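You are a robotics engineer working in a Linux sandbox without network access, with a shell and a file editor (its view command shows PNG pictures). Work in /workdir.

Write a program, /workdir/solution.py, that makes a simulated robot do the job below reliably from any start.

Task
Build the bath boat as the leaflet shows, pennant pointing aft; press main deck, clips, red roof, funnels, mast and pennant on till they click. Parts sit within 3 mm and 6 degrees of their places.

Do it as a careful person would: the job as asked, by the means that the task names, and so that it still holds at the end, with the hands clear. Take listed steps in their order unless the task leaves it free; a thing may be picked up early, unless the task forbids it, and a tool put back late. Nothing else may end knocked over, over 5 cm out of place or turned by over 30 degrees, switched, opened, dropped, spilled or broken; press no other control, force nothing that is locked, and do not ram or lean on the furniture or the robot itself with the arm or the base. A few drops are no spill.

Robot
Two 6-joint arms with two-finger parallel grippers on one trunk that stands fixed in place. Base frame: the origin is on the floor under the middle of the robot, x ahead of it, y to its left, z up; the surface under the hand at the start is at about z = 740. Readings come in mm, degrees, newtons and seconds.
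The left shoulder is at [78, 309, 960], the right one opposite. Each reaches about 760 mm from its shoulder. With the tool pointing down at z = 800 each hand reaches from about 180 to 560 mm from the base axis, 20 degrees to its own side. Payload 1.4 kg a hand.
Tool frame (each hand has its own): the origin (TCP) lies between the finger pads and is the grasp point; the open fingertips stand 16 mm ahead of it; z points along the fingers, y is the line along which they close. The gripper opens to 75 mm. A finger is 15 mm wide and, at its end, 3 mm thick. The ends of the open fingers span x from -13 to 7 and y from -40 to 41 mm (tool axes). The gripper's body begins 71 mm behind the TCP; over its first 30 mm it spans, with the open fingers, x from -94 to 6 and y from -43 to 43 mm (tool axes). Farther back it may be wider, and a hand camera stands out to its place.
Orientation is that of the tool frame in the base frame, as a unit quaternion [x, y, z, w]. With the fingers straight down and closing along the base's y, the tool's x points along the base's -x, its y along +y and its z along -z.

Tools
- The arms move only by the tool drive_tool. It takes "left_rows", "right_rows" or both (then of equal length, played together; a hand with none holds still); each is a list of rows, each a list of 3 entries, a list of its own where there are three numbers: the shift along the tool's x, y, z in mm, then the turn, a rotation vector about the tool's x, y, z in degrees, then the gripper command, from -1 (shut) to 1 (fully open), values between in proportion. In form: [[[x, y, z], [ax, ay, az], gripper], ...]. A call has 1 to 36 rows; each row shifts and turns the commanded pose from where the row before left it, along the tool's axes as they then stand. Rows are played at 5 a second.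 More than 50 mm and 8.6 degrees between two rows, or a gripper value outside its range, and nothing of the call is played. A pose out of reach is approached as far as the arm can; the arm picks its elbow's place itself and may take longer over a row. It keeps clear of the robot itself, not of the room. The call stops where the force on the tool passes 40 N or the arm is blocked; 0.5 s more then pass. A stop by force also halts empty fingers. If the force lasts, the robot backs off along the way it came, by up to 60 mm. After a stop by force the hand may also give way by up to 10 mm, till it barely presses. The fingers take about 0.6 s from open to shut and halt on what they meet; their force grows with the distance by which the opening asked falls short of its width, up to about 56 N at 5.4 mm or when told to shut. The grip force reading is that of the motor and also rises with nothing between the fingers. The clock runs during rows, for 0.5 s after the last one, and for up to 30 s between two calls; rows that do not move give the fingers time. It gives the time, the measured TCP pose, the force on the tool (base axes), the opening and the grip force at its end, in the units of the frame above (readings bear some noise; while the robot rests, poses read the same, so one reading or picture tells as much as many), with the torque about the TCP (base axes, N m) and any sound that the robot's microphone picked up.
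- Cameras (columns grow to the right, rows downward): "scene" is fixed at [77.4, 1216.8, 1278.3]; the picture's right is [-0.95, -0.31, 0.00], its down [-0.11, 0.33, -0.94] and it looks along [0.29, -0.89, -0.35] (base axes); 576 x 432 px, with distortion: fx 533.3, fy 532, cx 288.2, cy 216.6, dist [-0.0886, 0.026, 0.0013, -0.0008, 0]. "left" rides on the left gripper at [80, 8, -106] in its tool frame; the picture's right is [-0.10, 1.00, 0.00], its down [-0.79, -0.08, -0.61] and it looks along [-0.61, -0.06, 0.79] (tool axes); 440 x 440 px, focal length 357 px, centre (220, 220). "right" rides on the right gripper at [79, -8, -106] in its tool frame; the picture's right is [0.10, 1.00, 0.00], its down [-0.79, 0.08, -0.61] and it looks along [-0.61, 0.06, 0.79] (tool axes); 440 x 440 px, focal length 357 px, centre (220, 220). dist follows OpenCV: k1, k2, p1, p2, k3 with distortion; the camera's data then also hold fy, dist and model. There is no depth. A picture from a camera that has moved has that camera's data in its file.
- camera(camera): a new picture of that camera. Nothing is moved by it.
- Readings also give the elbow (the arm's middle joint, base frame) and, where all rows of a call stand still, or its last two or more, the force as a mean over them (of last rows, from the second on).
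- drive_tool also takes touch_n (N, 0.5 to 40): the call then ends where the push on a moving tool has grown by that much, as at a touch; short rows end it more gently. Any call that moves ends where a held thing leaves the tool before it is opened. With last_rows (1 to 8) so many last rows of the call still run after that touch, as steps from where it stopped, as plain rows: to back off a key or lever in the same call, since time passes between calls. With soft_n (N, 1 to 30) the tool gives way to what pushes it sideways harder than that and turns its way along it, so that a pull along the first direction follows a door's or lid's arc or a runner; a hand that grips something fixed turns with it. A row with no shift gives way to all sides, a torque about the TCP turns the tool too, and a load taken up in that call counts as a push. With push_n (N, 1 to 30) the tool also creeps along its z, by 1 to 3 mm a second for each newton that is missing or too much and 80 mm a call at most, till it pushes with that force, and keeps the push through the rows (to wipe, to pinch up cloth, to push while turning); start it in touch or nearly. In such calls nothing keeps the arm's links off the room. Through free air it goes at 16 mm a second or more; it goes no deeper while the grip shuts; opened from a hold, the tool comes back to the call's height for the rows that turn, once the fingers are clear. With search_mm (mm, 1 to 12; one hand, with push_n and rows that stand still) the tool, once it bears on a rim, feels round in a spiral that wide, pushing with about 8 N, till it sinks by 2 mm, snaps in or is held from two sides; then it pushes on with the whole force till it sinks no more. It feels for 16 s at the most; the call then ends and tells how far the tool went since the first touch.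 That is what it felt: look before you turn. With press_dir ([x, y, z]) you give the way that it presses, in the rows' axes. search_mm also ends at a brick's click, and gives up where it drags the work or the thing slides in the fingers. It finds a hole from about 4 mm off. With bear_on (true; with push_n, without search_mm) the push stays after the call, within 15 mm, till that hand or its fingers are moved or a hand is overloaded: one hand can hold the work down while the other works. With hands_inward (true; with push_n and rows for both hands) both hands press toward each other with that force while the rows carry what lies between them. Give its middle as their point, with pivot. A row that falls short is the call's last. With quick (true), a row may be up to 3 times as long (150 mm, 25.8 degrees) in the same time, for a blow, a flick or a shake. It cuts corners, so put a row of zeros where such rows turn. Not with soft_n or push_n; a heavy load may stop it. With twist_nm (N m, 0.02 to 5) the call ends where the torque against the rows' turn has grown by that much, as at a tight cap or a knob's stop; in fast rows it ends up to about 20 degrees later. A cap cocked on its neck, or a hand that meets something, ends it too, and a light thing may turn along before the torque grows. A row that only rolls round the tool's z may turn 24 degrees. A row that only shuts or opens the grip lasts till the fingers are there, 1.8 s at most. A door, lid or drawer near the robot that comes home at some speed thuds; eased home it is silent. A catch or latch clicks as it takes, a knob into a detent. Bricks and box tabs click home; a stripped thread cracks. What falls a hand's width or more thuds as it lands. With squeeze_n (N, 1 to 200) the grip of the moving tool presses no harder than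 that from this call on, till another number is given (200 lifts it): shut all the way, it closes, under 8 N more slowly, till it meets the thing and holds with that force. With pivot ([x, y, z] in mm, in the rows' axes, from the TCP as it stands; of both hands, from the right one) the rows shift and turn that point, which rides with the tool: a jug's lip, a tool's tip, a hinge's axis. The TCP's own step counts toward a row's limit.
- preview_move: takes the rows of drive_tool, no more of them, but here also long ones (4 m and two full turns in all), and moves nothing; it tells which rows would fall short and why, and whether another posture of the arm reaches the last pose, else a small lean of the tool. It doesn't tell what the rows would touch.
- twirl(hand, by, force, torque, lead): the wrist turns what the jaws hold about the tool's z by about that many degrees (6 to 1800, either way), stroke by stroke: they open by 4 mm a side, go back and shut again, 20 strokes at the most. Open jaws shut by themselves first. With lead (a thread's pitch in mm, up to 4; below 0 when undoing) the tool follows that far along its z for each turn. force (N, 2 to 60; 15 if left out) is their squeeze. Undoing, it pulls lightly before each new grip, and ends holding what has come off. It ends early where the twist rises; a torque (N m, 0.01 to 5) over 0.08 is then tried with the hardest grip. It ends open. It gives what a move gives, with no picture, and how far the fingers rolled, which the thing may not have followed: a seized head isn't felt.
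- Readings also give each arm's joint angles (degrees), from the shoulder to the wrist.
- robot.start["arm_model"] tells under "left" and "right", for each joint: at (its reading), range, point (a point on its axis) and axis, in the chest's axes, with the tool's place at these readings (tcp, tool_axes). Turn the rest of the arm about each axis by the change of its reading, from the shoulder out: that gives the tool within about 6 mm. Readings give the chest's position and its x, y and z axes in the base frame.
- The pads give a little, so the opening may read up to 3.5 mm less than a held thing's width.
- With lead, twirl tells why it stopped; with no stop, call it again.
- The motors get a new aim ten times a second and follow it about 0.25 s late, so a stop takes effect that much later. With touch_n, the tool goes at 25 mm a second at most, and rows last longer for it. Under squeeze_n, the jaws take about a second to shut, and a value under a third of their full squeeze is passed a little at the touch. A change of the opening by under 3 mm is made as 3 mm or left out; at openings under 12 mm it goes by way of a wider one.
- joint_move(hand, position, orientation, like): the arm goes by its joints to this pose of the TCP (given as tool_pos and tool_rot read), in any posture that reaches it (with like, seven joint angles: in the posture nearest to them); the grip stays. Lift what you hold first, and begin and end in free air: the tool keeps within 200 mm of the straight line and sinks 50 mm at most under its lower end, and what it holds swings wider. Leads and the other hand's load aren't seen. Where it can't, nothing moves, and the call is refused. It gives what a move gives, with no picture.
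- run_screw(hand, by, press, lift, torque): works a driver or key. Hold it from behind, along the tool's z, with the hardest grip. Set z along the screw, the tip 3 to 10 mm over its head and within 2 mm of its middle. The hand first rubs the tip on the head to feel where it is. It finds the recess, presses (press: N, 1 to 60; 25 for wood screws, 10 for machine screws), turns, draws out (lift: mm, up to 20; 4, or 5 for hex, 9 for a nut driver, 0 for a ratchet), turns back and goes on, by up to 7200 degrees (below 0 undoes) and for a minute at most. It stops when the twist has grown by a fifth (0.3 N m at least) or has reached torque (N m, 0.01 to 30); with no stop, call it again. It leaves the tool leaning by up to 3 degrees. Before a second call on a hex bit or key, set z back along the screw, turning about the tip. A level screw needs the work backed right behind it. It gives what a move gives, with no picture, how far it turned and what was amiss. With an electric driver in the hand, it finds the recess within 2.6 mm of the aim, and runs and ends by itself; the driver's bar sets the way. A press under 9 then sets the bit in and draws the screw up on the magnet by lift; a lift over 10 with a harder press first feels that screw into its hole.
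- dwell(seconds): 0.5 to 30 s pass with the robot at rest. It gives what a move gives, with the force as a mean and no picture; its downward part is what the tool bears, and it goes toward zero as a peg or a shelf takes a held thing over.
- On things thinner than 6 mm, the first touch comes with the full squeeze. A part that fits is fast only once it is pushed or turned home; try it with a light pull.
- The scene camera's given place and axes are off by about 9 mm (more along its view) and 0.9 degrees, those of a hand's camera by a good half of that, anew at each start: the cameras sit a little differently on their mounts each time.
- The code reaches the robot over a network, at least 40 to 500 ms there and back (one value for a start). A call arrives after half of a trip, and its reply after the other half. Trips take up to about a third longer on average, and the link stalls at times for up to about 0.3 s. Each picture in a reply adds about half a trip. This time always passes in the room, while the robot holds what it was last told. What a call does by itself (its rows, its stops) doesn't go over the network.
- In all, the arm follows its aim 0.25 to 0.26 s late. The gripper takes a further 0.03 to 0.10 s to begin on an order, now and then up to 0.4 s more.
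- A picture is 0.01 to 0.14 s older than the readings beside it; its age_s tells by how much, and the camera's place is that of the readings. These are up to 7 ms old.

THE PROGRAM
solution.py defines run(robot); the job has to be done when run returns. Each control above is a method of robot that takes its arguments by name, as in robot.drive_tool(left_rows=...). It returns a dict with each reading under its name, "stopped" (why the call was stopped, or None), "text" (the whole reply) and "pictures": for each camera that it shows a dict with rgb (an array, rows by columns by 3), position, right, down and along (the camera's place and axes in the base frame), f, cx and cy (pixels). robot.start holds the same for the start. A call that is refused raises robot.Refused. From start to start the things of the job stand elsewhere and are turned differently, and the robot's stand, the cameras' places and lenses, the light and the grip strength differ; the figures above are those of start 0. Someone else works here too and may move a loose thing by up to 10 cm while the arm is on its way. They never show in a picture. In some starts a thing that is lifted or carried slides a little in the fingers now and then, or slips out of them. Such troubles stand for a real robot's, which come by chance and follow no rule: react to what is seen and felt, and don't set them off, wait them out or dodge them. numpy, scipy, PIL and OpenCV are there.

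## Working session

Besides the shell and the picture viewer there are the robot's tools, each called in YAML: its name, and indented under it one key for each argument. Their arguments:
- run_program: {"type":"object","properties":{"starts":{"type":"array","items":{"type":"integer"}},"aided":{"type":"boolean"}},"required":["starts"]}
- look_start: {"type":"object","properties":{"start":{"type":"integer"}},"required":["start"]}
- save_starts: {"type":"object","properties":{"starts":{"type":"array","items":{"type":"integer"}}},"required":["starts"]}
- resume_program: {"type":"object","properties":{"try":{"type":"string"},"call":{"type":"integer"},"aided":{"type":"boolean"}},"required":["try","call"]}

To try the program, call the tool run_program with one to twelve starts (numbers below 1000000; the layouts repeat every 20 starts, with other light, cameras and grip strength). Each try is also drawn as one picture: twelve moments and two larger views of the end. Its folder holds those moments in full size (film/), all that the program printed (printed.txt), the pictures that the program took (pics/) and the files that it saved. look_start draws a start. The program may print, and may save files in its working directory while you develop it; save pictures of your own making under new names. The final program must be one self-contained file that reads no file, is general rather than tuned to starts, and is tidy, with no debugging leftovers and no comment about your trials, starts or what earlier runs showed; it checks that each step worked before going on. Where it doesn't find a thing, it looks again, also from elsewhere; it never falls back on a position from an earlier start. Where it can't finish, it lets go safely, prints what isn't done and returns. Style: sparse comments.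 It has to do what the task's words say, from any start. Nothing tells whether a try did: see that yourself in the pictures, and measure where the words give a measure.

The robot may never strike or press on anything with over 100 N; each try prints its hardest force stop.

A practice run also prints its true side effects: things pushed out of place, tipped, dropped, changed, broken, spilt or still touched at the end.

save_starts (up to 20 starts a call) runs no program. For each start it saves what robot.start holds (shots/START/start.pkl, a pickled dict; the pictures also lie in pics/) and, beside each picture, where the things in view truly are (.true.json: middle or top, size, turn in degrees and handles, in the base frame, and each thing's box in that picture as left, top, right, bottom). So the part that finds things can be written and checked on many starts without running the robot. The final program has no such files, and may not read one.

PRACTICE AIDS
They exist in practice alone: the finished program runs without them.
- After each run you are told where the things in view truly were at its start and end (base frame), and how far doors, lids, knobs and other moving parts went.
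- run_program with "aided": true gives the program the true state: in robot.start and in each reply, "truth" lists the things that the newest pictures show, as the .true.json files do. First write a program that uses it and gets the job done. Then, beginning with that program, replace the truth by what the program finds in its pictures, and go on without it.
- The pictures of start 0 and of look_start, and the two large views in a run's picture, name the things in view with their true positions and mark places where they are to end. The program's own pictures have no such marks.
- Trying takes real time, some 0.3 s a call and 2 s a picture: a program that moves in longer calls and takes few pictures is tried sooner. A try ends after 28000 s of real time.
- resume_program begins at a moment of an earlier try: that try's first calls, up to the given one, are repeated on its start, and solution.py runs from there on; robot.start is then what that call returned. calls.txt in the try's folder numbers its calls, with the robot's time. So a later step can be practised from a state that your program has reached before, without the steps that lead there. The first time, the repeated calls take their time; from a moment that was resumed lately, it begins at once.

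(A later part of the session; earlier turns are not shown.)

View /tmp/m.png

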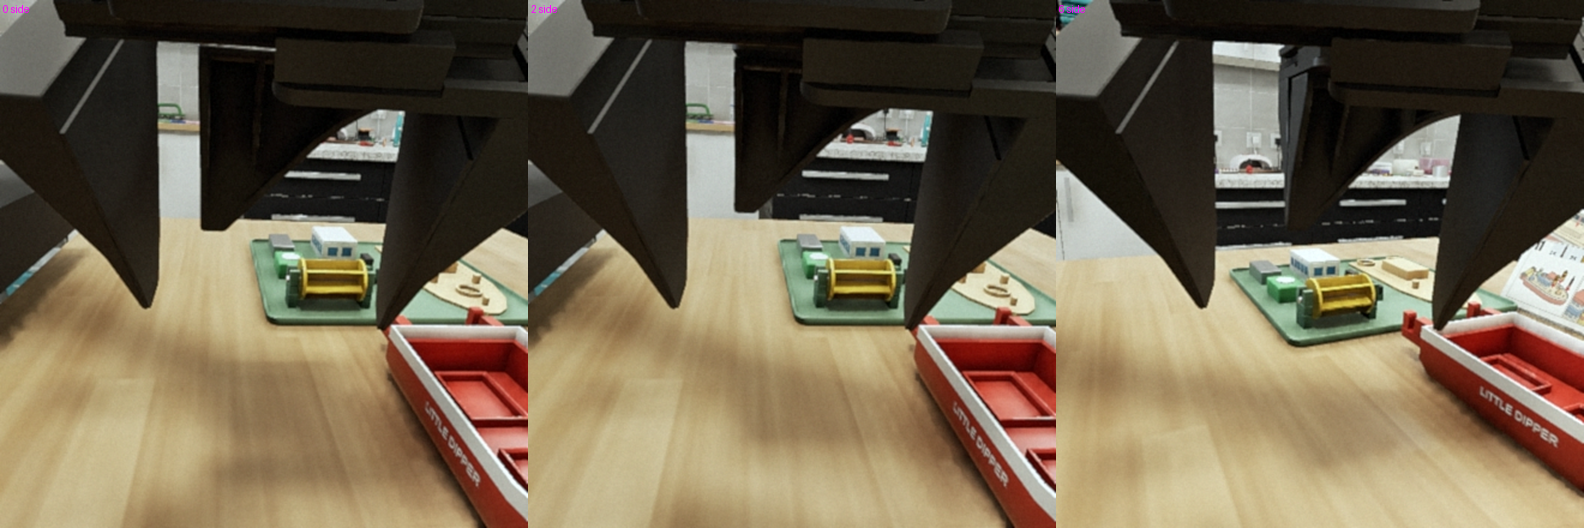

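```bash
cd /workdir; ls -la dev; wc -l dev/*.py
```

```text
total 246336
drwxr-xr-x 2 agent agent      4096 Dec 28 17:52 .
drwxr-xr-x 7 agent agent      4096 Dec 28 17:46 ..
-rw-r--r-- 1 agent agent      2914 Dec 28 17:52 ba.py
-rw-r--r-- 1 agent agent      1728 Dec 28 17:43 ba0.py
-rw-r--r-- 1 agent agent 107282433 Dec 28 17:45 ba1.pkl
-rw-r--r-- 1 agent agent      1115 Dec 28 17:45 ba1.py
-rw-r--r-- 1 agent agent 144464982 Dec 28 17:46 ba2.pkl
-rw-r--r-- 1 agent agent      1198 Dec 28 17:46 ba2.py
-rw-r--r-- 1 agent agent      1304 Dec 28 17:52 ba3.py
-rw-r--r-- 1 agent agent      2589 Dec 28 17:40 base.py
-rw-r--r-- 1 agent agent    397032 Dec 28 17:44 cams0.pkl
-rw-r--r-- 1 agent agent       671 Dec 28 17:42 crop.py
-rw-r--r-- 1 agent agent      2494 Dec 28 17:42 geo.py
-rw-r--r-- 1 agent agent      1967 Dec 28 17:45 kin0.py
-rw-r--r-- 1 agent agent       826 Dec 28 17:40 lm.py
-rw-r--r-- 1 agent agent       693 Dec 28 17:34 mont.py
-rw-r--r-- 1 agent agent      8200 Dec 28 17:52 pm.py
-rw-r--r-- 1 agent agent     11462 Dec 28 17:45 pred.pkl
-rw-r--r-- 1 agent agent      1553 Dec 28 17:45 rect.py
-rw-r--r-- 1 agent agent      8076 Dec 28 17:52 vis.py
-rw-r--r-- 1 agent agent      4165 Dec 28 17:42 vis0.py
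   45 dev/ba.py
   29 dev/ba0.py
   17 dev/ba1.py
   15 dev/ba2.py
   16 dev/ba3.py
   56 dev/base.py
   14 dev/crop.py
   86 dev/geo.py
   32 dev/kin0.py
   18 dev/lm.py
   16 dev/mont.py
   88 dev/pm.py
   19 dev/rect.py
  170 dev/vis.py
   86 dev/vis0.py
  707 total
```

```bash
cd /workdir/dev; cat geo.py vis.py
```

```text
import cv2
import numpy as np
from scipy.spatial.transform import Rotation


def rot(axis, degrees):
    return Rotation.from_euler(axis, degrees, degrees=True).as_matrix()


def pose(R=None, p=(0, 0, 0)):
    T = np.eye(4)
    T[:3, 3] = p
    if R is not None:
        T[:3, :3] = R
    return T


def at(x=0.0, y=0.0, z=0.0, yaw=0.0):
    return pose(rot('z', yaw), (x, y, z))


def inv(T):
    return pose(T[:3, :3].T, -T[:3, :3].T @ T[:3, 3])


def apply(T, points):
    return np.asarray(points, float) @ T[:3, :3].T + T[:3, 3]


def twist(v):
    """Pose from a shift (mm) and a rotation vector (degrees)."""
    return pose(Rotation.from_rotvec(v[3:], degrees=True).as_matrix(), v[:3])


def untwist(T):
    return np.r_[T[:3, 3], Rotation.from_matrix(T[:3, :3]).as_rotvec(degrees=True)]


def yaw_of(T):
    return np.degrees(np.arctan2(T[1, 0] - T[0, 1], T[0, 0] + T[1, 1]))


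def tilt_of(T):
    return np.degrees(np.arccos(np.clip(T[2, 2], -1, 1)))


def wrap(angle, period=360.0):
    return (angle + period / 2) % period - period / 2


def norm(v):
    return np.linalg.norm(v, axis=-1)


def unit(v):
    return v / np.maximum(norm(v), 1e-9)[..., None]


def loft(rings, colours, closed=False, bevel=0.0, place=None):
    """Solid through anticlockwise rings, listed from below; closed joins the last ring to the first."""
    n, m = len(rings[0]), len(rings)
    colours = [colours] * m if isinstance(colours, str) else colours
    faces = [([k * n + i, k * n + (i + 1) % n, (k + 1) % m * n + (i + 1) % n, (k + 1) % m * n + i], colours[k])
             for k in range(m if closed else m - 1) for i in range(n)]
    if not closed:
        faces += [(list(range(n))[::-1], colours[0]), (list(range((m - 1) * n, m * n)), colours[-1])]
    points = np.vstack(rings)
    return points if place is None else apply(place, points), faces, bevel


def level(outline, z):
    return np.c_[outline, np.full(len(outline), z)]


def rectangle(length, width, x=0.0, y=0.0):
    return np.array([[-1, -1], [1, -1], [1, 1], [-1, 1]]) * [length / 2, width / 2] + [x, y]


def box(length, width, z0, z1, colour, x=0.0, y=0.0, **more):
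    return loft([level(rectangle(length, width, x, y), z) for z in (z0, z1)], colour, **more)


def lathe(profile, colours, x=0.0, y=0.0, sides=24, **more):
    a = np.arange(sides) * 2 * np.pi / sides
    circle = np.c_[np.cos(a), np.sin(a)] / np.cos(np.pi / sides) ** 0.67
    return loft([level(circle * r + [x, y], z) for r, z in profile], colours, **more)
from geo import *

# Hue and its tolerance in degrees, then the ranges of saturation and of value.
PALETTE = {
    'red': (5, 10, 0.5, 1.0, 0.15, 1.0),
    'orange': (28, 8, 0.68, 1.0, 0.35, 1.0),
    'brown': (22, 9, 0.5, 0.9, 0.2, 0.7),
    'skin': (28, 10, 0.3, 0.8, 0.3, 1.0),
    'tan': (42, 7, 0.2, 0.6, 0.45, 1.0),
    'yellow': (49, 8, 0.55, 1.0, 0.35, 1.0),
    'green': (130, 18, 0.47, 1.0, 0.15, 1.0),
    'blue': (210, 14, 0.45, 1.0, 0.15, 1.0),
    'pink': (330, 16, 0.25, 0.8, 0.35, 1.0),
    'white': (0, 999, 0.0, 0.14, 0.55, 1.0),
    'grey': (0, 999, 0.0, 0.16, 0.3, 0.9),
    'black': (0, 999, 0.0, 1.0, 0.0, 0.27),
    'tray': (135, 25, 0.12, 0.42, 0.25, 1.0),
}
COLOURS = list(PALETTE)
FOCAL, MIDDLE, SIDE = 356.8, 219.5, 440
GAMMA = 1.5


class Shape:
    """Triangles and edges of a union of solids."""

    def __init__(self, *solids):
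        points, tris, edges = [], [], []
        for V, faces, bevel in solids:
            base, sides = sum(map(len, points)), {}
            points.append(V)
            for face, colour in faces:
                normal = unit(np.cross(V[face], np.roll(V[face], -1, 0)).sum(0))
                tris += [(base + np.array([face[0], a, b]), normal, COLOURS.index(colour))
                         for a, b in zip(face[1:], face[2:])]
                for a, b in zip(face, face[1:] + face[:1]):
                    sides[a, b] = normal, colour
            edges += [(base + a, base + b, *sides[a, b], *sides[b, a], bevel) for a, b in sides if a < b]
        self.V = np.vstack(points)
        self.tris, self.normals, self.colours = map(np.array, zip(*tris))
        self.a, self.b, self.n1, c1, self.n2, c2, self.bevel = map(np.array, zip(*edges))
        self.crease = ((self.n1 * self.n2).sum(1) < 0.82) | (c1 != c2)
        self.centre = (self.V.min(0) + self.V.max(0)) / 2
        self.radius = norm(self.V - self.centre).max()


def project(X):
    return X[..., :2] / np.maximum(X[..., 2:], 1.0) * FOCAL + MIDDLE


def rays(uv):
    return np.concatenate([(uv - MIDDLE) / FOCAL, np.ones_like(uv[..., :1])], -1)


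def in_frame(uv, border=4):
    return ((uv >= border) & (uv <= SIDE - 1 - border)).all(-1)


def cast(uv, scene):
    """Depth, normal, colour and owner of the nearest surface at each pixel; scene maps names to (shape, pose)."""
    D = rays(uv)
    depth, normal = np.full(len(D), 1e5), np.zeros((len(D), 3))
    colour, owner = np.full(len(D), -1), np.full(len(D), '', object)
    for name, (shape, T) in scene.items():
        V = apply(T, shape.V)
        q = project(V)
        near = np.flatnonzero((uv >= q.min(0)).all(1) & (uv <= q.max(0)).all(1) & (depth > V[:, 2].min()))
        if not len(near):
            continue
        N = shape.normals @ T[:3, :3].T
        d = (N * V[shape.tris[:, 0]]).sum(1)
        front = np.flatnonzero(d < 0)
        P = V[shape.tris[front]]
        W, ray = np.cross(P, np.roll(P, -1, 1)).astype(np.float32), D[near].astype(np.float32)
        i, j = np.nonzero((ray @ W[:, 0].T <= 0) & (ray @ W[:, 1].T <= 0) & (ray @ W[:, 2].T <= 0))
        i, j = near[i], front[j]
        z = d[j] / np.minimum((D[i] * N[j]).sum(1), -1e-9)
        order = np.argsort(-z)
        order = order[z[order] < depth[i[order]]]
        i, j = i[order], j[order]
        depth[i], normal[i], colour[i], owner[i] = z[order], N[j], shape.colours[j], name
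    return depth, normal, colour, owner


def edge_points(shape, T, step):
    """Points on the outline and the creases: in the part's frame, with their normals in the picture."""
    eye = inv(T)[:3, 3]
    A, B = shape.V[shape.a], shape.V[shape.b]
    ray = unit(eye - (A + B) / 2)
    f1, f2 = (shape.n1 * ray).sum(1), (shape.n2 * ray).sum(1)
    rim = (f1 > 0) != (f2 > 0)
    a, b = apply(T, A), apply(T, B)
    use = (rim | (shape.crease & (np.minimum(f1, f2) > 0.1))) & (np.minimum(a[:, 2], b[:, 2]) > 15)
    length = np.minimum(norm(project(a) - project(b)), 900) * use
    count = np.diff(np.r_[0, np.round(np.cumsum(length) / step)]).astype(int)
    e = np.repeat(np.arange(len(A)), count)
    t = (np.arange(len(e)) - np.repeat(np.cumsum(count) - count, count) + 0.5) / count[e]
    P = A[e] + t[:, None] * (B - A)[e]
    mid = unit(shape.n1 + shape.n2)[e]
    side = unit(np.cross((B - A)[e], eye - P))
    side *= np.sign((side * mid).sum(1) + 1e-9)[:, None]
    half = np.maximum((mid * shape.n1[e]).sum(1), 0.5)[:, None]
    P = P + shape.bevel[e, None] * (np.where(rim[e, None], side, mid) - mid / half)
    return {'P': P, 'n': unit((side @ T[:3, :3].T)[:, :2]), 'e': e, 't': t}


def pick(table, rows):
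    return {key: value[rows] for key, value in table.items()}


def visible_edges(name, scene, up, step=3.0, gap=1.8):
    """The edge points of one thing that show, with what is expected on their two sides."""
    shape, T = scene[name]
    s = edge_points(shape, T, step)
    s = pick(s, in_frame(project(apply(T, s['P']))))
    X = apply(T, s['P'])
    uv = project(X)
    hits = cast(np.vstack([uv, uv - gap * s['n'], uv + gap * s['n']]), scene)
    depth, normal, colour, owner = (h.reshape(3, len(X), *h.shape[1:]) for h in hits)
    ahead = X[:, 2] - depth
    facing = np.abs((normal[0] * unit(X)).sum(1))
    shows = ahead[0] * np.maximum(facing, 0.25) < 0.7 + shape.bevel.max() * 0.5
    shows &= ~((owner[1:] != name) & (ahead[1:] > 4)).any(0) & (owner[1:] == name).any(0)
    flat = (colour[1] == colour[2]) & ((normal[1] * normal[2]).sum(1) > 0.9)
    shows &= ~(flat & (np.abs(depth[1] - depth[2]) < 5))
    s.update(inner=colour[1], outer=colour[2], flat=flat, rise=(normal[2] - normal[1]) @ up,
             outline=(owner[1] == name) & (owner[2] != name))
    return pick(s, shows)


class Picture:
    def __init__(self, rgb):
        image = rgb.astype(np.float32) / 255
        self.image = image ** GAMMA
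        h, s, v = cv2.split(cv2.cvtColor(cv2.GaussianBlur(image, (0, 0), 0.7), cv2.COLOR_RGB2HSV))

        def within(x, low, high, soft):
            return np.exp(-0.5 * (np.maximum(np.maximum(low - x, x - high), 0) / soft) ** 2)

        self.like = np.array([within(wrap(h - hue), -span, span, 5) * within(s, s0, s1, 0.06) * within(v, v0, v1, 0.06)
                              for hue, span, s0, s1, v0, v1 in PALETTE.values()])

    def likeness(self, colour, uv):
        q = np.clip(np.round(uv), 0, SIDE - 1).astype(int)
        return self.like[colour, q[..., 1], q[..., 0]]

    def match(self, s, uv, reach):
        """Offset to the most fitting edge along each normal, and how good that edge is."""
        k = np.arange(-reach - 2, reach + 2.01, 0.5)
        line = uv[:, None] + k[:, None] * s['n'][:, None]
        across = (s['n'][:, ::-1] * [1, -1])[:, None]
        profile = sum(cv2.remap(self.image, (line + o * across).astype(np.float32), None, cv2.INTER_CUBIC,
                                borderMode=cv2.BORDER_REPLICATE) for o in (-1, 0, 1)) / 3
        change = profile[:, 5:-3] - profile[:, 3:-5]
        slope = norm(change)
        contrast = slope / (norm(profile[:, 4:-4]) + 0.25)
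        inner, outer = s['inner'][:, None], s['outer'][:, None]
        own, other = self.likeness(inner, line), self.likeness(outer, line)
        before = np.where(inner < 0, 1 - 0.7 * other[:, :-8], own[:, :-8])
        after = np.where(outer < 0, 1 - 0.7 * own[:, 8:], other[:, 8:])
        wrong_way = (inner == outer) & (np.abs(s['rise']) > 0.5)[:, None] & (change.sum(2) * s['rise'][:, None] < 0)
        good = np.minimum(contrast / 0.1, np.sqrt(contrast / 0.1)) * (0.25 + 0.75 * before) * (0.25 + 0.75 * after)
        good *= np.where(wrong_way, 0.3, 1.0)
        k = k[4:-4]
        peak = (slope[:, 1:-1] >= slope[:, :-2]) & (slope[:, 1:-1] > slope[:, 2:])
        score = peak * (good * np.exp(-0.5 * (k / (0.7 * reach)) ** 2))[:, 1:-1]
        i, j = np.arange(len(uv)), score.argmax(1) + 1
        left, top, right = slope[i, j - 1], slope[i, j], slope[i, j + 1]
        fine = np.clip(0.5 * (left - right) / np.minimum(left - 2 * top + right, -1e-6), -1, 1)
        return k[j] + 0.5 * fine, np.minimum(good[i, j], 1.0) * peak[i, j - 1]
```

```bash
cd /workdir/dev; cat pm.py ba.py ba3.py
```

```text
from vis import *
P0 = dict(
 bal_l=62, bal_w=30, bal_h=20, mot_l=48, mot_w=36, mot_h=22, mot_r=11.5, cab_l=76.4, cab_w=48.4, cab_h=31,
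 hou_l=35.3, hou_h=27, roof_l=42.2, roof_h=11.6, sun_l=83, sun_w=55.2, sun_h=11.6, sun_bx=20, sun_bl=26.5, sun_bh=21.4, sun_px=-22, sun_pr=6.7, sun_ph=24,
 ring_r=16.2, ring_i=7.7, ring_h=9, cr_r=12.4, cr_i=6.3, cr_h=13.6,
 fun_r=10, fun_h=55.6, fun_pr=5.5, fun_ph=65, fun_b0=35.6, fun_b1=45.6,
 mast_r=5.7, mast_br=7.8, mast_bh=12, mast_h=70, mast_pr=3.3, mast_ph=82,
 pen_r=7, pen_h=18, pen_l=30, pen_z0=5, pen_z1=16, pen_z2=14,
 sai_r0=10.4, sai_r1=11, sai_z1=14, sai_z2=23, sai_hr=9.5, sai_hz=39.3,
 wh_r=22, wh_y=33, wh_t=3, wh_ar=4, wh_ay=47, wh_pr=21,
 cl_l=26, cl_w=12, cl_z=7, cl_h=18, cl_t=8,
 d_x0=-116.7, d_y0=51, d_x1=33, d_x2=76.5, d_y2=40.3, d_x3=105.5, d_y3=22, d_x4=116.7, d_y4=6.6, d_t=5, d_bx=-32, d_bl=68, d_bw=40.5, d_bh=21, d_ax=-100.5, d_ay=30, d_fx=65.5, d_ro=14.3, d_ri=12, d_rh=10,
 d_px=33.3, d_py=28, d_pr=4.8, d_ph=16.6, d_mx=98.7, d_mr=3.4, d_mh=15.6,
 h_x0=-98.5, h_y0=55, h_x1=54, h_x2=97.6, h_y2=44, h_x3=128.4, h_y3=25, h_x4=141.3, h_y4=8, h_h=44, h_wz=35, h_t=2.5, h_lz=35, h_lt=5, h_fz=6, h_bi=4, h_bb=10, h_it=8,
 h_sz=12, h_mx=-53, h_ml=55, h_mw=43, h_bx=30, h_bl=69, h_bw=37, h_st=2.5,
 f_y=40, f_w=10, f_x0=-141.3, f_s=-127, f_sw=9.5, f_z0=15, f_z1=24, f_z2=40,
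 t_l=300, t_w=280, t_h=12)
def boat(x0, y0, x1, x2, y2, x3, y3, x4, y4):
    h = np.array([[x0, -y0], [x1, -y0], [x2, -y2], [x3, -y3], [x4, -y4]], float)
    return np.vstack([h, h[::-1]*[1, -1]])
def inset(P, d):
    n = unit(np.roll(P, -1, 0) - P)[:, ::-1]*[-1, 1]; m = np.roll(n, 1, 0)
    return P + d*(n + m)/(1 + (n*m).sum(1))[:, None]
def models(p):
    p = type('P', (), p); M = {}
    M['ballast'] = [box(p.bal_l, p.bal_w, 0, p.bal_h, 'grey', bevel=1.5)]
    M['motor'] = [box(p.mot_l, p.mot_w, 0, p.mot_h, 'green', bevel=2), lathe([(p.mot_r, p.mot_h), (p.mot_r, 23.5)], 'white')]
    M['cabin'] = [box(p.cab_l, p.cab_w, 0, p.cab_h, 'white', bevel=.5)]
    M['house'] = [box(p.hou_l, p.hou_l, 0, p.hou_h, 'white', bevel=.5)]
    M['roof'] = [box(p.roof_l, p.roof_l, 0, p.roof_h, 'red', bevel=.5)]
    M['sun'] = [box(p.sun_l, p.sun_w, 0, p.sun_h, 'blue', bevel=.5), box(p.sun_bl, p.sun_bl, p.sun_h, p.sun_bh, 'blue', x=p.sun_bx, bevel=1), lathe([(p.sun_pr, p.sun_h), (p.sun_pr, p.sun_ph)], 'blue', x=p.sun_px)]
    M['ring'] = [lathe([(p.ring_r-2.5, 0), (p.ring_r, 2.5), (p.ring_r, p.ring_h-2.5), (p.ring_r-2.5, p.ring_h), (p.ring_i+2.5, p.ring_h), (p.ring_i, p.ring_h-2.5), (p.ring_i, 2.5), (p.ring_i+2.5, 0)], 'orange', closed=True)]
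    M['crown'] = [lathe([(p.cr_r, 0), (p.cr_r, p.cr_h), (p.cr_i, p.cr_h), (p.cr_i, 0)], 'black', closed=True)]
    M['funnel'] = [lathe([(p.fun_r, 0), (p.fun_r, p.fun_b0), (p.fun_r, p.fun_b1), (p.fun_r, p.fun_h)], ['yellow', 'red', 'yellow', 'yellow']), lathe([(p.fun_pr, p.fun_h), (p.fun_pr, p.fun_ph)], 'yellow')]
    M['mast'] = [lathe([(p.mast_br, 0), (p.mast_br, p.mast_bh)], 'brown'), lathe([(p.mast_r, p.mast_bh), (p.mast_r, p.mast_h)], 'brown'), lathe([(p.mast_pr, p.mast_h), (p.mast_pr, p.mast_ph)], 'brown')]
    M['pennant'] = [lathe([(p.pen_r, 0), (p.pen_r, p.pen_h-2), (p.pen_r-2, p.pen_h)], 'pink'),
                    loft([level(np.array([[-6, p.pen_z0], [-6, p.pen_z1], [-p.pen_l, p.pen_z2]]), z) for z in (-1.5, 1.5)], 'pink', place=pose(rot('x', 90)))]
    for c in ('green', 'orange', 'blue'):
        M[c] = [lathe([(p.sai_r0, 0), (p.sai_r1, p.sai_z1), (10, p.sai_z2), (6, 27)], c), lathe([(6, 27), (8, 32), (7.5, p.sai_hz)], 'skin'), lathe([(p.sai_hr, p.sai_hz), (p.sai_hr, 42), (6, 44)], 'white')]
    ax = pose(rot('x', 90))
    M['wheel'] = [lathe([(p.wh_r, z), (p.wh_r, z+p.wh_t)], 'yellow', place=ax, sides=32) for z in (-p.wh_y, p.wh_y-p.wh_t)] + [lathe([(p.wh_ar, -p.wh_ay), (p.wh_ar, p.wh_ay)], 'grey', place=ax)] + \
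        [box(3, 2*p.wh_pr, p.wh_t-p.wh_y, p.wh_y-p.wh_t, 'yellow', place=ax @ at(yaw=a)) for a in (0, 60, 120)]
    M['clip'] = [box(p.cl_l, p.cl_w, p.cl_z, p.cl_h, 'black', bevel=1.5), box(p.cl_t, 10, 0, p.cl_z, 'black')]
    O = boat(p.d_x0, p.d_y0, p.d_x1, p.d_x2, p.d_y2, p.d_x3, p.d_y3, p.d_x4, p.d_y4)
    M['deck'] = [loft([level(O, 0), level(O, p.d_t)], 'tan'), box(p.d_bl, p.d_bw, p.d_t, p.d_bh, 'tan', x=p.d_bx, bevel=1.5)] + \
        [lathe([(p.d_ro, p.d_t), (p.d_ro, p.d_rh), (p.d_ri, p.d_rh), (p.d_ri, p.d_t)], 'tan', x, y, closed=True) for x, y in ((p.d_ax, p.d_ay), (p.d_ax, -p.d_ay), (p.d_fx, 0))] + \
        [lathe([(r, p.d_t), (r, h)], 'tan', x, y, sides=16) for x, y, r, h in ((p.d_px, p.d_py, p.d_pr, p.d_ph), (p.d_px, -p.d_py, p.d_pr, p.d_ph), (p.d_mx, 0, p.d_mr, p.d_mh))]
    O = boat(p.h_x0, p.h_y0, p.h_x1, p.h_x2, p.h_y2, p.h_x3, p.h_y3, p.h_x4, p.h_y4)
    B = inset(O, p.h_bi); B = B - np.c_[np.clip(B[:, 0] - 53, 0, 99)/88*p.h_bb, 0*B[:, 0]]
    M['hull'] = [loft([level(B, 0), level(O, p.h_wz), level(O, p.h_h), level(inset(O, p.h_t), p.h_h), level(inset(O, p.h_t), p.h_lz), level(inset(O, p.h_lt), p.h_lz), level(inset(B, p.h_it - 3), p.h_fz)], ['red', 'white', 'white', 'white', 'red', 'red', 'red'])] + \
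        [loft([level(rectangle(l - d, w - d, x), z) for d, z in ((0, p.h_fz), (0, p.h_sz), (2*p.h_st, p.h_sz), (2*p.h_st, p.h_fz))], 'red', closed=True) for x, l, w in ((p.h_mx, p.h_ml, p.h_mw), (p.h_bx, p.h_bl, p.h_bw))]
    for y in (p.f_y, -p.f_y):
        for a, b, z0, z1 in ((p.f_x0, p.f_s - p.f_sw/2, p.f_z0, p.f_z2), (p.f_s + p.f_sw/2, p.h_x0, p.f_z0, p.f_z2), (p.f_s - p.f_sw/2, p.f_s + p.f_sw/2, p.f_z0, p.f_z1)):
            M['hull'].append(box(b - a, p.f_w, z0, z1, 'red', (a + b)/2, y))
    return M
POS = dict(ballast=(423,450,745), motor=(423,365,745), wheel=(450,272,775), cabin=(500,450,745), sun=(645,-170,745), house=(645,-265,745), roof=(645,-340,745), ring=(570,-340,745),
  crown1=(495,-150,745), crown2=(495,-210,745), blue=(423,-330,745), green=(423,-160,745), orange=(423,-245,745), clip1=(530,385,747), clip2=(530,325,747),
  funnel1=(570,-150,745), funnel2=(570,-210,745), mast=(570,-275,745), pennant=(488,-306,745), deck=(627,363,745), hull=(534,57,740))
COL = dict(red=(200,45,35), white=(225,225,225), grey=(165,165,168), green=(60,165,85), yellow=(205,175,40), tan=(225,200,140), blue=(45,110,185), orange=(220,125,40), black=(40,40,45),
  brown=(140,85,45), pink=(225,120,175), tray=(140,180,145), skin=(200,150,100))
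def campose(pic):
    R = np.c_[pic['right'], pic['down'], pic['along']]
    return pose(Rotation.from_matrix(R).as_matrix(), pic['position'])
def paint(scene, bg=None):
    img = np.zeros((440,440,3), np.uint8) if bg is None else bg.copy(); m = np.zeros((440,440), np.uint8); items=[]
    for sh, T in scene:
        V = apply(T, sh.V); P = V[sh.tris]; N = sh.normals @ T[:3,:3].T
        ok = ((N*P[:,0]).sum(1) < 0) & (P[:,:,2].min(1) > 20)
        items += [(P[i,:,2].mean(), project(P[i]), COLOURS[sh.colours[i]]) for i in np.flatnonzero(ok)]
    for z, q, c in sorted(items, key=lambda t: -t[0]):
        q = np.round(q*16).astype(np.int32); cv2.fillConvexPoly(img, q, COL[c], shift=4); cv2.fillConvexPoly(m, q, 1, shift=4)
    return img, m
def overlay(rgb, scene, sc=2, crop=None, names=None):
    im = cv2.resize(rgb, None, fx=sc, fy=sc, interpolation=cv2.INTER_CUBIC)
    for k, (sh, T) in scene.items():
        if names and k not in names: continue
        s = visible_edges(k, scene, np.zeros(3), 1.2/sc, 0.5)
        q = np.round((project(apply(T, s['P']))+.5)*sc-.5).astype(int)
        im[q[:,1], q[:,0]] = (0,255,255) if COLOURS[sh.colours[0]] in('red','pink','black','brown','blue','orange') else (255,0,255)
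    im = im[::-1, ::-1]
    if crop: x,y,h = crop; x=int(np.clip(x,h,440-h)); y=int(np.clip(y,h,440-h)); im = im[(y-h)*sc:(y+h)*sc, (x-h)*sc:(x+h)*sc]
    return im
def montage(ims, cols, out, size=None):
    if size: ims = [cv2.resize(np.ascontiguousarray(i), (size,size), interpolation=cv2.INTER_AREA if i.shape[0]>size else cv2.INTER_NEAREST) for i in ims]
    h = max(i.shape[0] for i in ims); w = max(i.shape[1] for i in ims)
    W = np.zeros((h*((len(ims)+cols-1)//cols), w*min(cols,len(ims)), 3), np.uint8)
    for k, i in enumerate(ims): W[k//cols*h:k//cols*h+i.shape[0], k%cols*w:k%cols*w+i.shape[1]] = i
    cv2.imwrite(out, W[..., ::-1])
from pm import *
import pm, pickle, re
np.set_printoptions(precision=2,suppress=True,linewidth=200)
def kind(k): return re.sub(r'[\d_]+$','',k)
def bundle(views, parts, P, free, reaches, models=models, fixed=(), verbose=True, psig=1.0):
    """views: dict(img,mask,C,C0,names); parts: name-> dict(T,sig(6))"""
    pn=list(parts); nv=len(views); o1=6*nv; o2=o1+6*len(pn); N=o2+len(free); Pinit=dict(P)
    for p in parts.values(): p.setdefault('T0',p['T'].copy())
    for reach in reaches:
        M=models(P); S={k:Shape(*v) for k,v in M.items()}
        dV={k:[] for k in M}
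        for j,f in enumerate(free):
            M2=models({**P,f:P[f]+.01})
            for k in M:
                d=(np.vstack([s[0] for s in M2[k]])-S[k].V)/.01
                if np.abs(d).max()>1e-6: dV[k].append((j,d))
        H=np.zeros((N,N)); g=np.zeros(N); stat={}
        for i,v in enumerate(views):
            Ci=inv(v['C']); names=v.get('names',pn); scene={k:(S[kind(k)],Ci@parts[k]['T']) for k in names}; pic=Picture(v['rgb']); up=Ci[:3,2]
            scene={k:x for k,x in scene.items() if in_frame(project(apply(x[1],x[0].V))).any()}
            for k,(sh,T) in scene.items():
                s=visible_edges(k,scene,up,4.)
                uv=project(apply(T,s['P'])); s=pick(s,~v['mask'][uv[:,1].astype(int),uv[:,0].astype(int)])
                if len(s['P'])<3: continue
                X=apply(T,s['P']); uv=project(X); off,st=pic.match(s,uv,reach)
                w=st**2/(1+(off/(reach*.35))**2)**2/(reach*.35)**2*.3
                G=np.c_[s['n'],-(s['n']*X[:,:2]).sum(1)/X[:,2]]*F/X[:,2:]
                Gp=G@T[:3,:3]
                J=[-G,-np.radians(np.cross(X,G)),Gp,np.radians(np.cross(s['P'],Gp))]; m=pn.index(k)
                idx=list(range(6*i,6*i+6))+list(range(o1+6*m,o1+6*m+6))
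                for j,d in dV[kind(k)]:
                    J.append((Gp*(d[sh.a[s['e']]]*(1-s['t'][:,None])+d[sh.b[s['e']]]*s['t'][:,None])).sum(1)[:,None]); idx.append(o2+j)
                J=np.hstack(J); H[np.ix_(idx,idx)]+=J.T@(J*w[:,None]); g[idx]+=J.T@(w*off)
                stat.setdefault(kind(k),[]).append(off[st>.3])
            sg=np.array(v.get('sig',[6,6,6,2,2,2.])); e=untwist(Ci@v['C0']); sl=slice(6*i,6*i+6); H[sl,sl]+=np.diag(sg**-2.); g[sl]+=e/sg**2
        for m,k in enumerate(pn):
            sg=np.array(parts[k]['sig'],float); sl=slice(o1+6*m,o1+6*m+6); H[sl,sl]+=np.diag(sg**-2); g[sl]+=untwist(inv(parts[k]['T'])@parts[k]['T0'])/sg**2
        for j,f in enumerate(free): H[o2+j,o2+j]+=psig**-2; g[o2+j]+=(Pinit[f]-P[f])/psig**2
        d=np.linalg.solve(H,g)
        for i,v in enumerate(views): v['C']=v['C']@twist(d[6*i:6*i+6])
        for m,k in enumerate(pn): parts[k]['T']=parts[k]['T']@twist(d[o1+6*m:o1+6*m+6])
        for j,f in enumerate(free): P[f]+=d[o2+j]
    if verbose:
        print({k:round(float(np.median(np.abs(np.concatenate(v)))),2) for k,v in stat.items()})
    return S
from kin0 import *
L=pickle.load(open('../runs/005_start3/log.pkl','rb')); cams,mask=pickle.load(open('cams0.pkl','rb')); pred=pickle.load(open('pred.pkl','rb'))
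POS['pennant']=(480,-303,745); POS['wheel']=(450,272,774)
parts={k:dict(T=at(*v,-90),sig=[.3,.3,.02,.02,.02,.3]) for k,v in POS.items()}
for k in('pennant','mast','funnel1','funnel2'): parts[k]['sig']=[5,5,.02,.02,.02,1]
parts['hull']['sig']=parts['deck']['sig']=[.1,.3,.02,.02,.02,.3]
parts['wheel']['sig'][4]=10; parts['wheel']['sig'][2]=1;parts['wheel']['T']=parts['wheel']['T']@pose(rot('y',-15))
views=[dict(i=i,rgb=L[i]['pic']['rgb'],mask=mask[L[i]['cam']],C=pred[i],C0=pred[i],sig=[3,3,3,1,1,1]) for i in pred if L[i]['tag']!='grip']
P=dict(P0)
bundle(views,parts,P,[],[12,10,8,6,5,4,3])
S=bundle(views,parts,P,list(P),[4,4,3,3,2,2,2],psig=1)
print({k:round(float(v),1) for k,v in P.items() if abs(v-P0[k])>.25})
for k in('pennant','wheel','hull','deck'): print(k,untwist(inv(parts[k]['T0'])@parts[k]['T']))
pickle.dump((views,parts,P),open('ba3.pkl','wb'))
V={v['i']:v for v in views}
montage([overlay(L[i]['pic']['rgb'],{k:(S[kind(k)],inv(V[i]['C'])@p['T']) for k,p in parts.items()},2,c) for i,c in ((31,(290,280,120)),(39,(170,250,120)),(26,(150,330,120)),(30,(250,270,120)),(12,(220,280,120)),(60,(200,330,120)))],3,'/tmp/m.png')
```

```bash
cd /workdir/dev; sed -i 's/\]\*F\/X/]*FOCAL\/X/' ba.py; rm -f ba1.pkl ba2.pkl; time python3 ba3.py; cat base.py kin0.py
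```

```text
{'ballast': 0.45, 'motor': 0.65, 'wheel': 0.37, 'cabin': 0.28, 'clip': 0.64, 'deck': 0.51, 'hull': 0.65, 'sun': 0.24, 'house': 0.19, 'crown': 0.34, 'green': 0.3, 'funnel': 0.21, 'roof': 0.15, 'ring': 0.16, 'orange': 0.29, 'mast': 0.31, 'pennant': 1.0, 'blue': 0.33}
{'ballast': 0.26, 'motor': 0.43, 'wheel': 0.28, 'cabin': 0.11, 'clip': 0.33, 'deck': 0.2, 'hull': 0.26, 'sun': 0.22, 'house': 0.12, 'crown': 0.28, 'green': 0.24, 'funnel': 0.17, 'roof': 0.14, 'ring': 0.11, 'orange': 0.21, 'mast': 0.21, 'pennant': 0.74, 'blue': 0.21}
{'bal_l': 61.2, 'bal_h': 19.3, 'mot_l': 47.6, 'mot_w': 35.7, 'cab_w': 48.7, 'cab_h': 30.6, 'hou_h': 26.6, 'cr_i': 5.9, 'mast_h': 69.4, 'pen_r': 7.3, 'sai_z1': 14.5, 'cl_l': 25.4, 'cl_w': 11.6, 'cl_h': 17.2, 'd_x2': 76.8, 'd_x4': 116.3, 'd_t': 3.9, 'd_bl': 67.7, 'd_bw': 40.8, 'd_bh': 19.5, 'd_ax': -100.0, 'd_ay': 29.7, 'd_ri': 11.7, 'd_rh': 8.7, 'd_ph': 15.1, 'd_mh': 14.2, 'h_x0': -99.5, 'h_x2': 98.6, 'h_x3': 128.7, 'h_x4': 140.7, 'h_h': 43.7, 'h_wz': 33.6, 'h_lz': 32.5, 'h_lt': 3.1, 'h_fz': 4.7, 'h_bi': 4.8, 'h_bb': 6.3, 'h_it': 6.5, 'h_sz': 11.5, 'h_mx': -53.4, 'h_ml': 55.6, 'h_mw': 43.4, 'h_bx': 32.1, 'h_bl': 70.8, 'h_bw': 37.4, 'h_st': 2.9, 'f_s': -127.6, 'f_sw': 9.8, 'f_z0': 16.0, 'f_z1': 24.6, 'f_z2': 41.3}
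pennant [ 0.47  6.86  0.   -0.    0.   -0.01]
wheel [ 0.03 -0.04  0.3  -0.   -0.09 -0.  ]
hull [ 0.02  0.68  0.   -0.01 -0.   -0.31]
deck [-0.    0.16 -0.    0.    0.01  0.06]
import numpy as np, pickle, time
from scipy.spatial.transform import Rotation as Rot
DOWN = np.diag([-1.0, 1.0, -1.0])
def Rz(a): return Rot.from_euler('z', a, degrees=True).as_matrix()
def Ry(a): return Rot.from_euler('y', a, degrees=True).as_matrix()
def Rx(a): return Rot.from_euler('x', a, degrees=True).as_matrix()
class Arm:
    def __init__(s, robot, side):
        s.robot, s.side = robot, side
        s.r = robot.start
        s.p, s.R = s.pose()
        s.g = 1.0
    def pose(s):
        return np.array(s.r[s.side+'_tool_pos'], float), Rot.from_quat(s.r[s.side+'_tool_rot']).as_matrix()
    def rows(s, p, R, step=45., ang=8., g=None):
        rv = Rot.from_matrix(s.R.T @ R).as_rotvec(degrees=True)
        d = np.asarray(p, float) - s.p
        n = max(1, int(np.ceil(max(np.linalg.norm(d)/step, np.linalg.norm(rv)/ang))))
        if g is not None: s.g = g
        out = []
        for i in range(n):
            out.append([(s.R.T @ d / n).tolist(), (rv/n).tolist(), s.g])
            s.R = s.R @ Rot.from_rotvec(rv/n, degrees=True).as_matrix()
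        s.p = np.asarray(p, float)
        return out
    def go(s, p, R=None, step=45., g=None, still=0, **kw):
        rows = s.rows(p, s.R if R is None else R, step, g=g) + [[[0,0,0],[0,0,0],s.g]]*still
        for i in range(0, len(rows), 36):
            s.r = s.robot.drive_tool(**{s.side+'_rows': rows[i:i+36]}, **kw)
        return s.r
def reach(side, p, R):
    """margin to full stretch (mm) and j5, j7"""
    b = np.array([60., 300. if side == 'left' else -300., 960.])
    C = np.asarray(p) + R @ [-44, 0, -166.5] - b
    a = np.arctan2(C[1], C[0]); e = np.array([np.cos(a), np.sin(a), 0]); n = np.array([-e[1], e[0], 0])
    z = R[:, 2] - n*(n @ R[:, 2]); z /= np.linalg.norm(z)
    W = C - 73.8*z - 20*e
    d = np.linalg.norm(W)
    l1, l2 = 264., 252.3
    x6 = np.cross(n, z)
    j7 = np.degrees(np.arctan2(np.cross(x6, R[:, 0]) @ R[:, 2], x6 @ R[:, 0]))
    if d > l1 + l2: return l1 + l2 - d, 0, j7
    el = np.degrees(np.arctan2(W[2], W @ e) - np.arccos((l2*l2 + d*d - l1*l1)/(2*l2*d)))
    j5 = el - np.degrees(np.arctan2(z[2], z @ e))
    return l1 + l2 - d, j5, j7
def ok(side, p, R):
    m, j5, j7 = reach(side, p, R)
    return m > 6 and -72 < j5 < 100 and abs(j7) < 115
LOG = []
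def shot(robot, A, tag, cam=None):
    cam = cam or A.side
    r = robot.camera(camera=cam)
    LOG.append(dict(tag=tag, cam=cam, pic=r['pictures'][cam], truth=r.get('truth'), rd={k: v for k, v in A.r.items() if k not in ('pictures', 'text', 'truth')}))
    return r
def dump():
    pickle.dump(LOG, open('log.pkl', 'wb'))
from ba import *
def joints(side,T):
    """axes and points of the six joints for tool pose T"""
    b=np.array([60.,300. if side=='left' else -300.,960.]); R=T[:3,:3]; C=apply(T,[-44,0,-166.5])
    a=np.arctan2(*(C-b)[1::-1]); e=np.array([np.cos(a),np.sin(a),0]); n=np.array([-e[1],e[0],0]); up=np.array([0,0,1.])
    z=unit(R[:,2]-n*(n@R[:,2])); W=C-73.8*z; Sh=b+20*e; d=norm(W-Sh)
    ang=np.arctan2((W-Sh)[2],(W-Sh)@e)+np.arccos(np.clip((264**2+d*d-252.3**2)/(2*264*d),-1,1))
    E=Sh+264*(np.cos(ang)*e+np.sin(ang)*up)
    return np.array([up,n,n,n,np.cross(n,z),R[:,2]]),np.array([b,Sh,E,W,C,C])
def toolpose(rd,side): return pose(Rotation.from_quat(rd[side+'_tool_rot']).as_matrix(),rd[side+'_tool_pos'])
def design(side,T,C,mode):
    A,Pt=joints(side,T); R=C[:3,:3]
    J=np.c_[np.radians(np.cross(A,C[:3,3]-Pt))@R,A@R].T
    cols=[J[:,:5],np.eye(6)]; sig=[2]*5+[5,5,5,2,2,2]
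    if mode>0:
        com=apply(T,[-40,0,-110]); g=np.array([0,0,-1.])
        tq=np.array([np.cross(com-p,g)@a for a,p in zip(A,Pt)])/300
        cols.append((J*tq)[:,1:5]); sig+=[2,2,4,4]
    if mode>1:
        cols.append(np.c_[np.r_[R.T,np.zeros((3,3))]]); sig+=[3]*3
    return np.hstack(cols),np.array(sig,float)
if __name__=='__main__':
  L=pickle.load(open('../runs/005_start3/log.pkl','rb')); views,parts,P=pickle.load(open('ba1.pkl','rb'))
  for side in('left','right'):
    vs=[v for v in views if L[v['i']]['cam']==side and v['i'] in (4,5,7,8,12,16,17,19,20,42,43,45,47,48,49,50,51,52,53,54,55,56,57,58,59,60,61,62,63,65,66,67,68,69)]
    for mode in(0,1,2):
        D=[];Y=[];w=np.array([1,1,1,5,5,5.])
        for v in vs:
            l=L[v['i']];C=campose(l['pic']);d,sig=design(side,toolpose(l['rd'],side),C,mode);D.append(d*w[:,None]);Y.append(untwist(inv(C)@v['C'])*w)
        D=np.vstack(D);Y=np.concatenate(Y);x=np.linalg.solve(D.T@D+np.diag(sig**-2),D.T@Y);r=(Y-D@x).reshape(-1,6)/w
        print(side,mode,x,r.std(0))
    print(np.c_[[v['i'] for v in vs],r])
real	0m43.772s
user	1m20.631s
sys	0m0.167s
```

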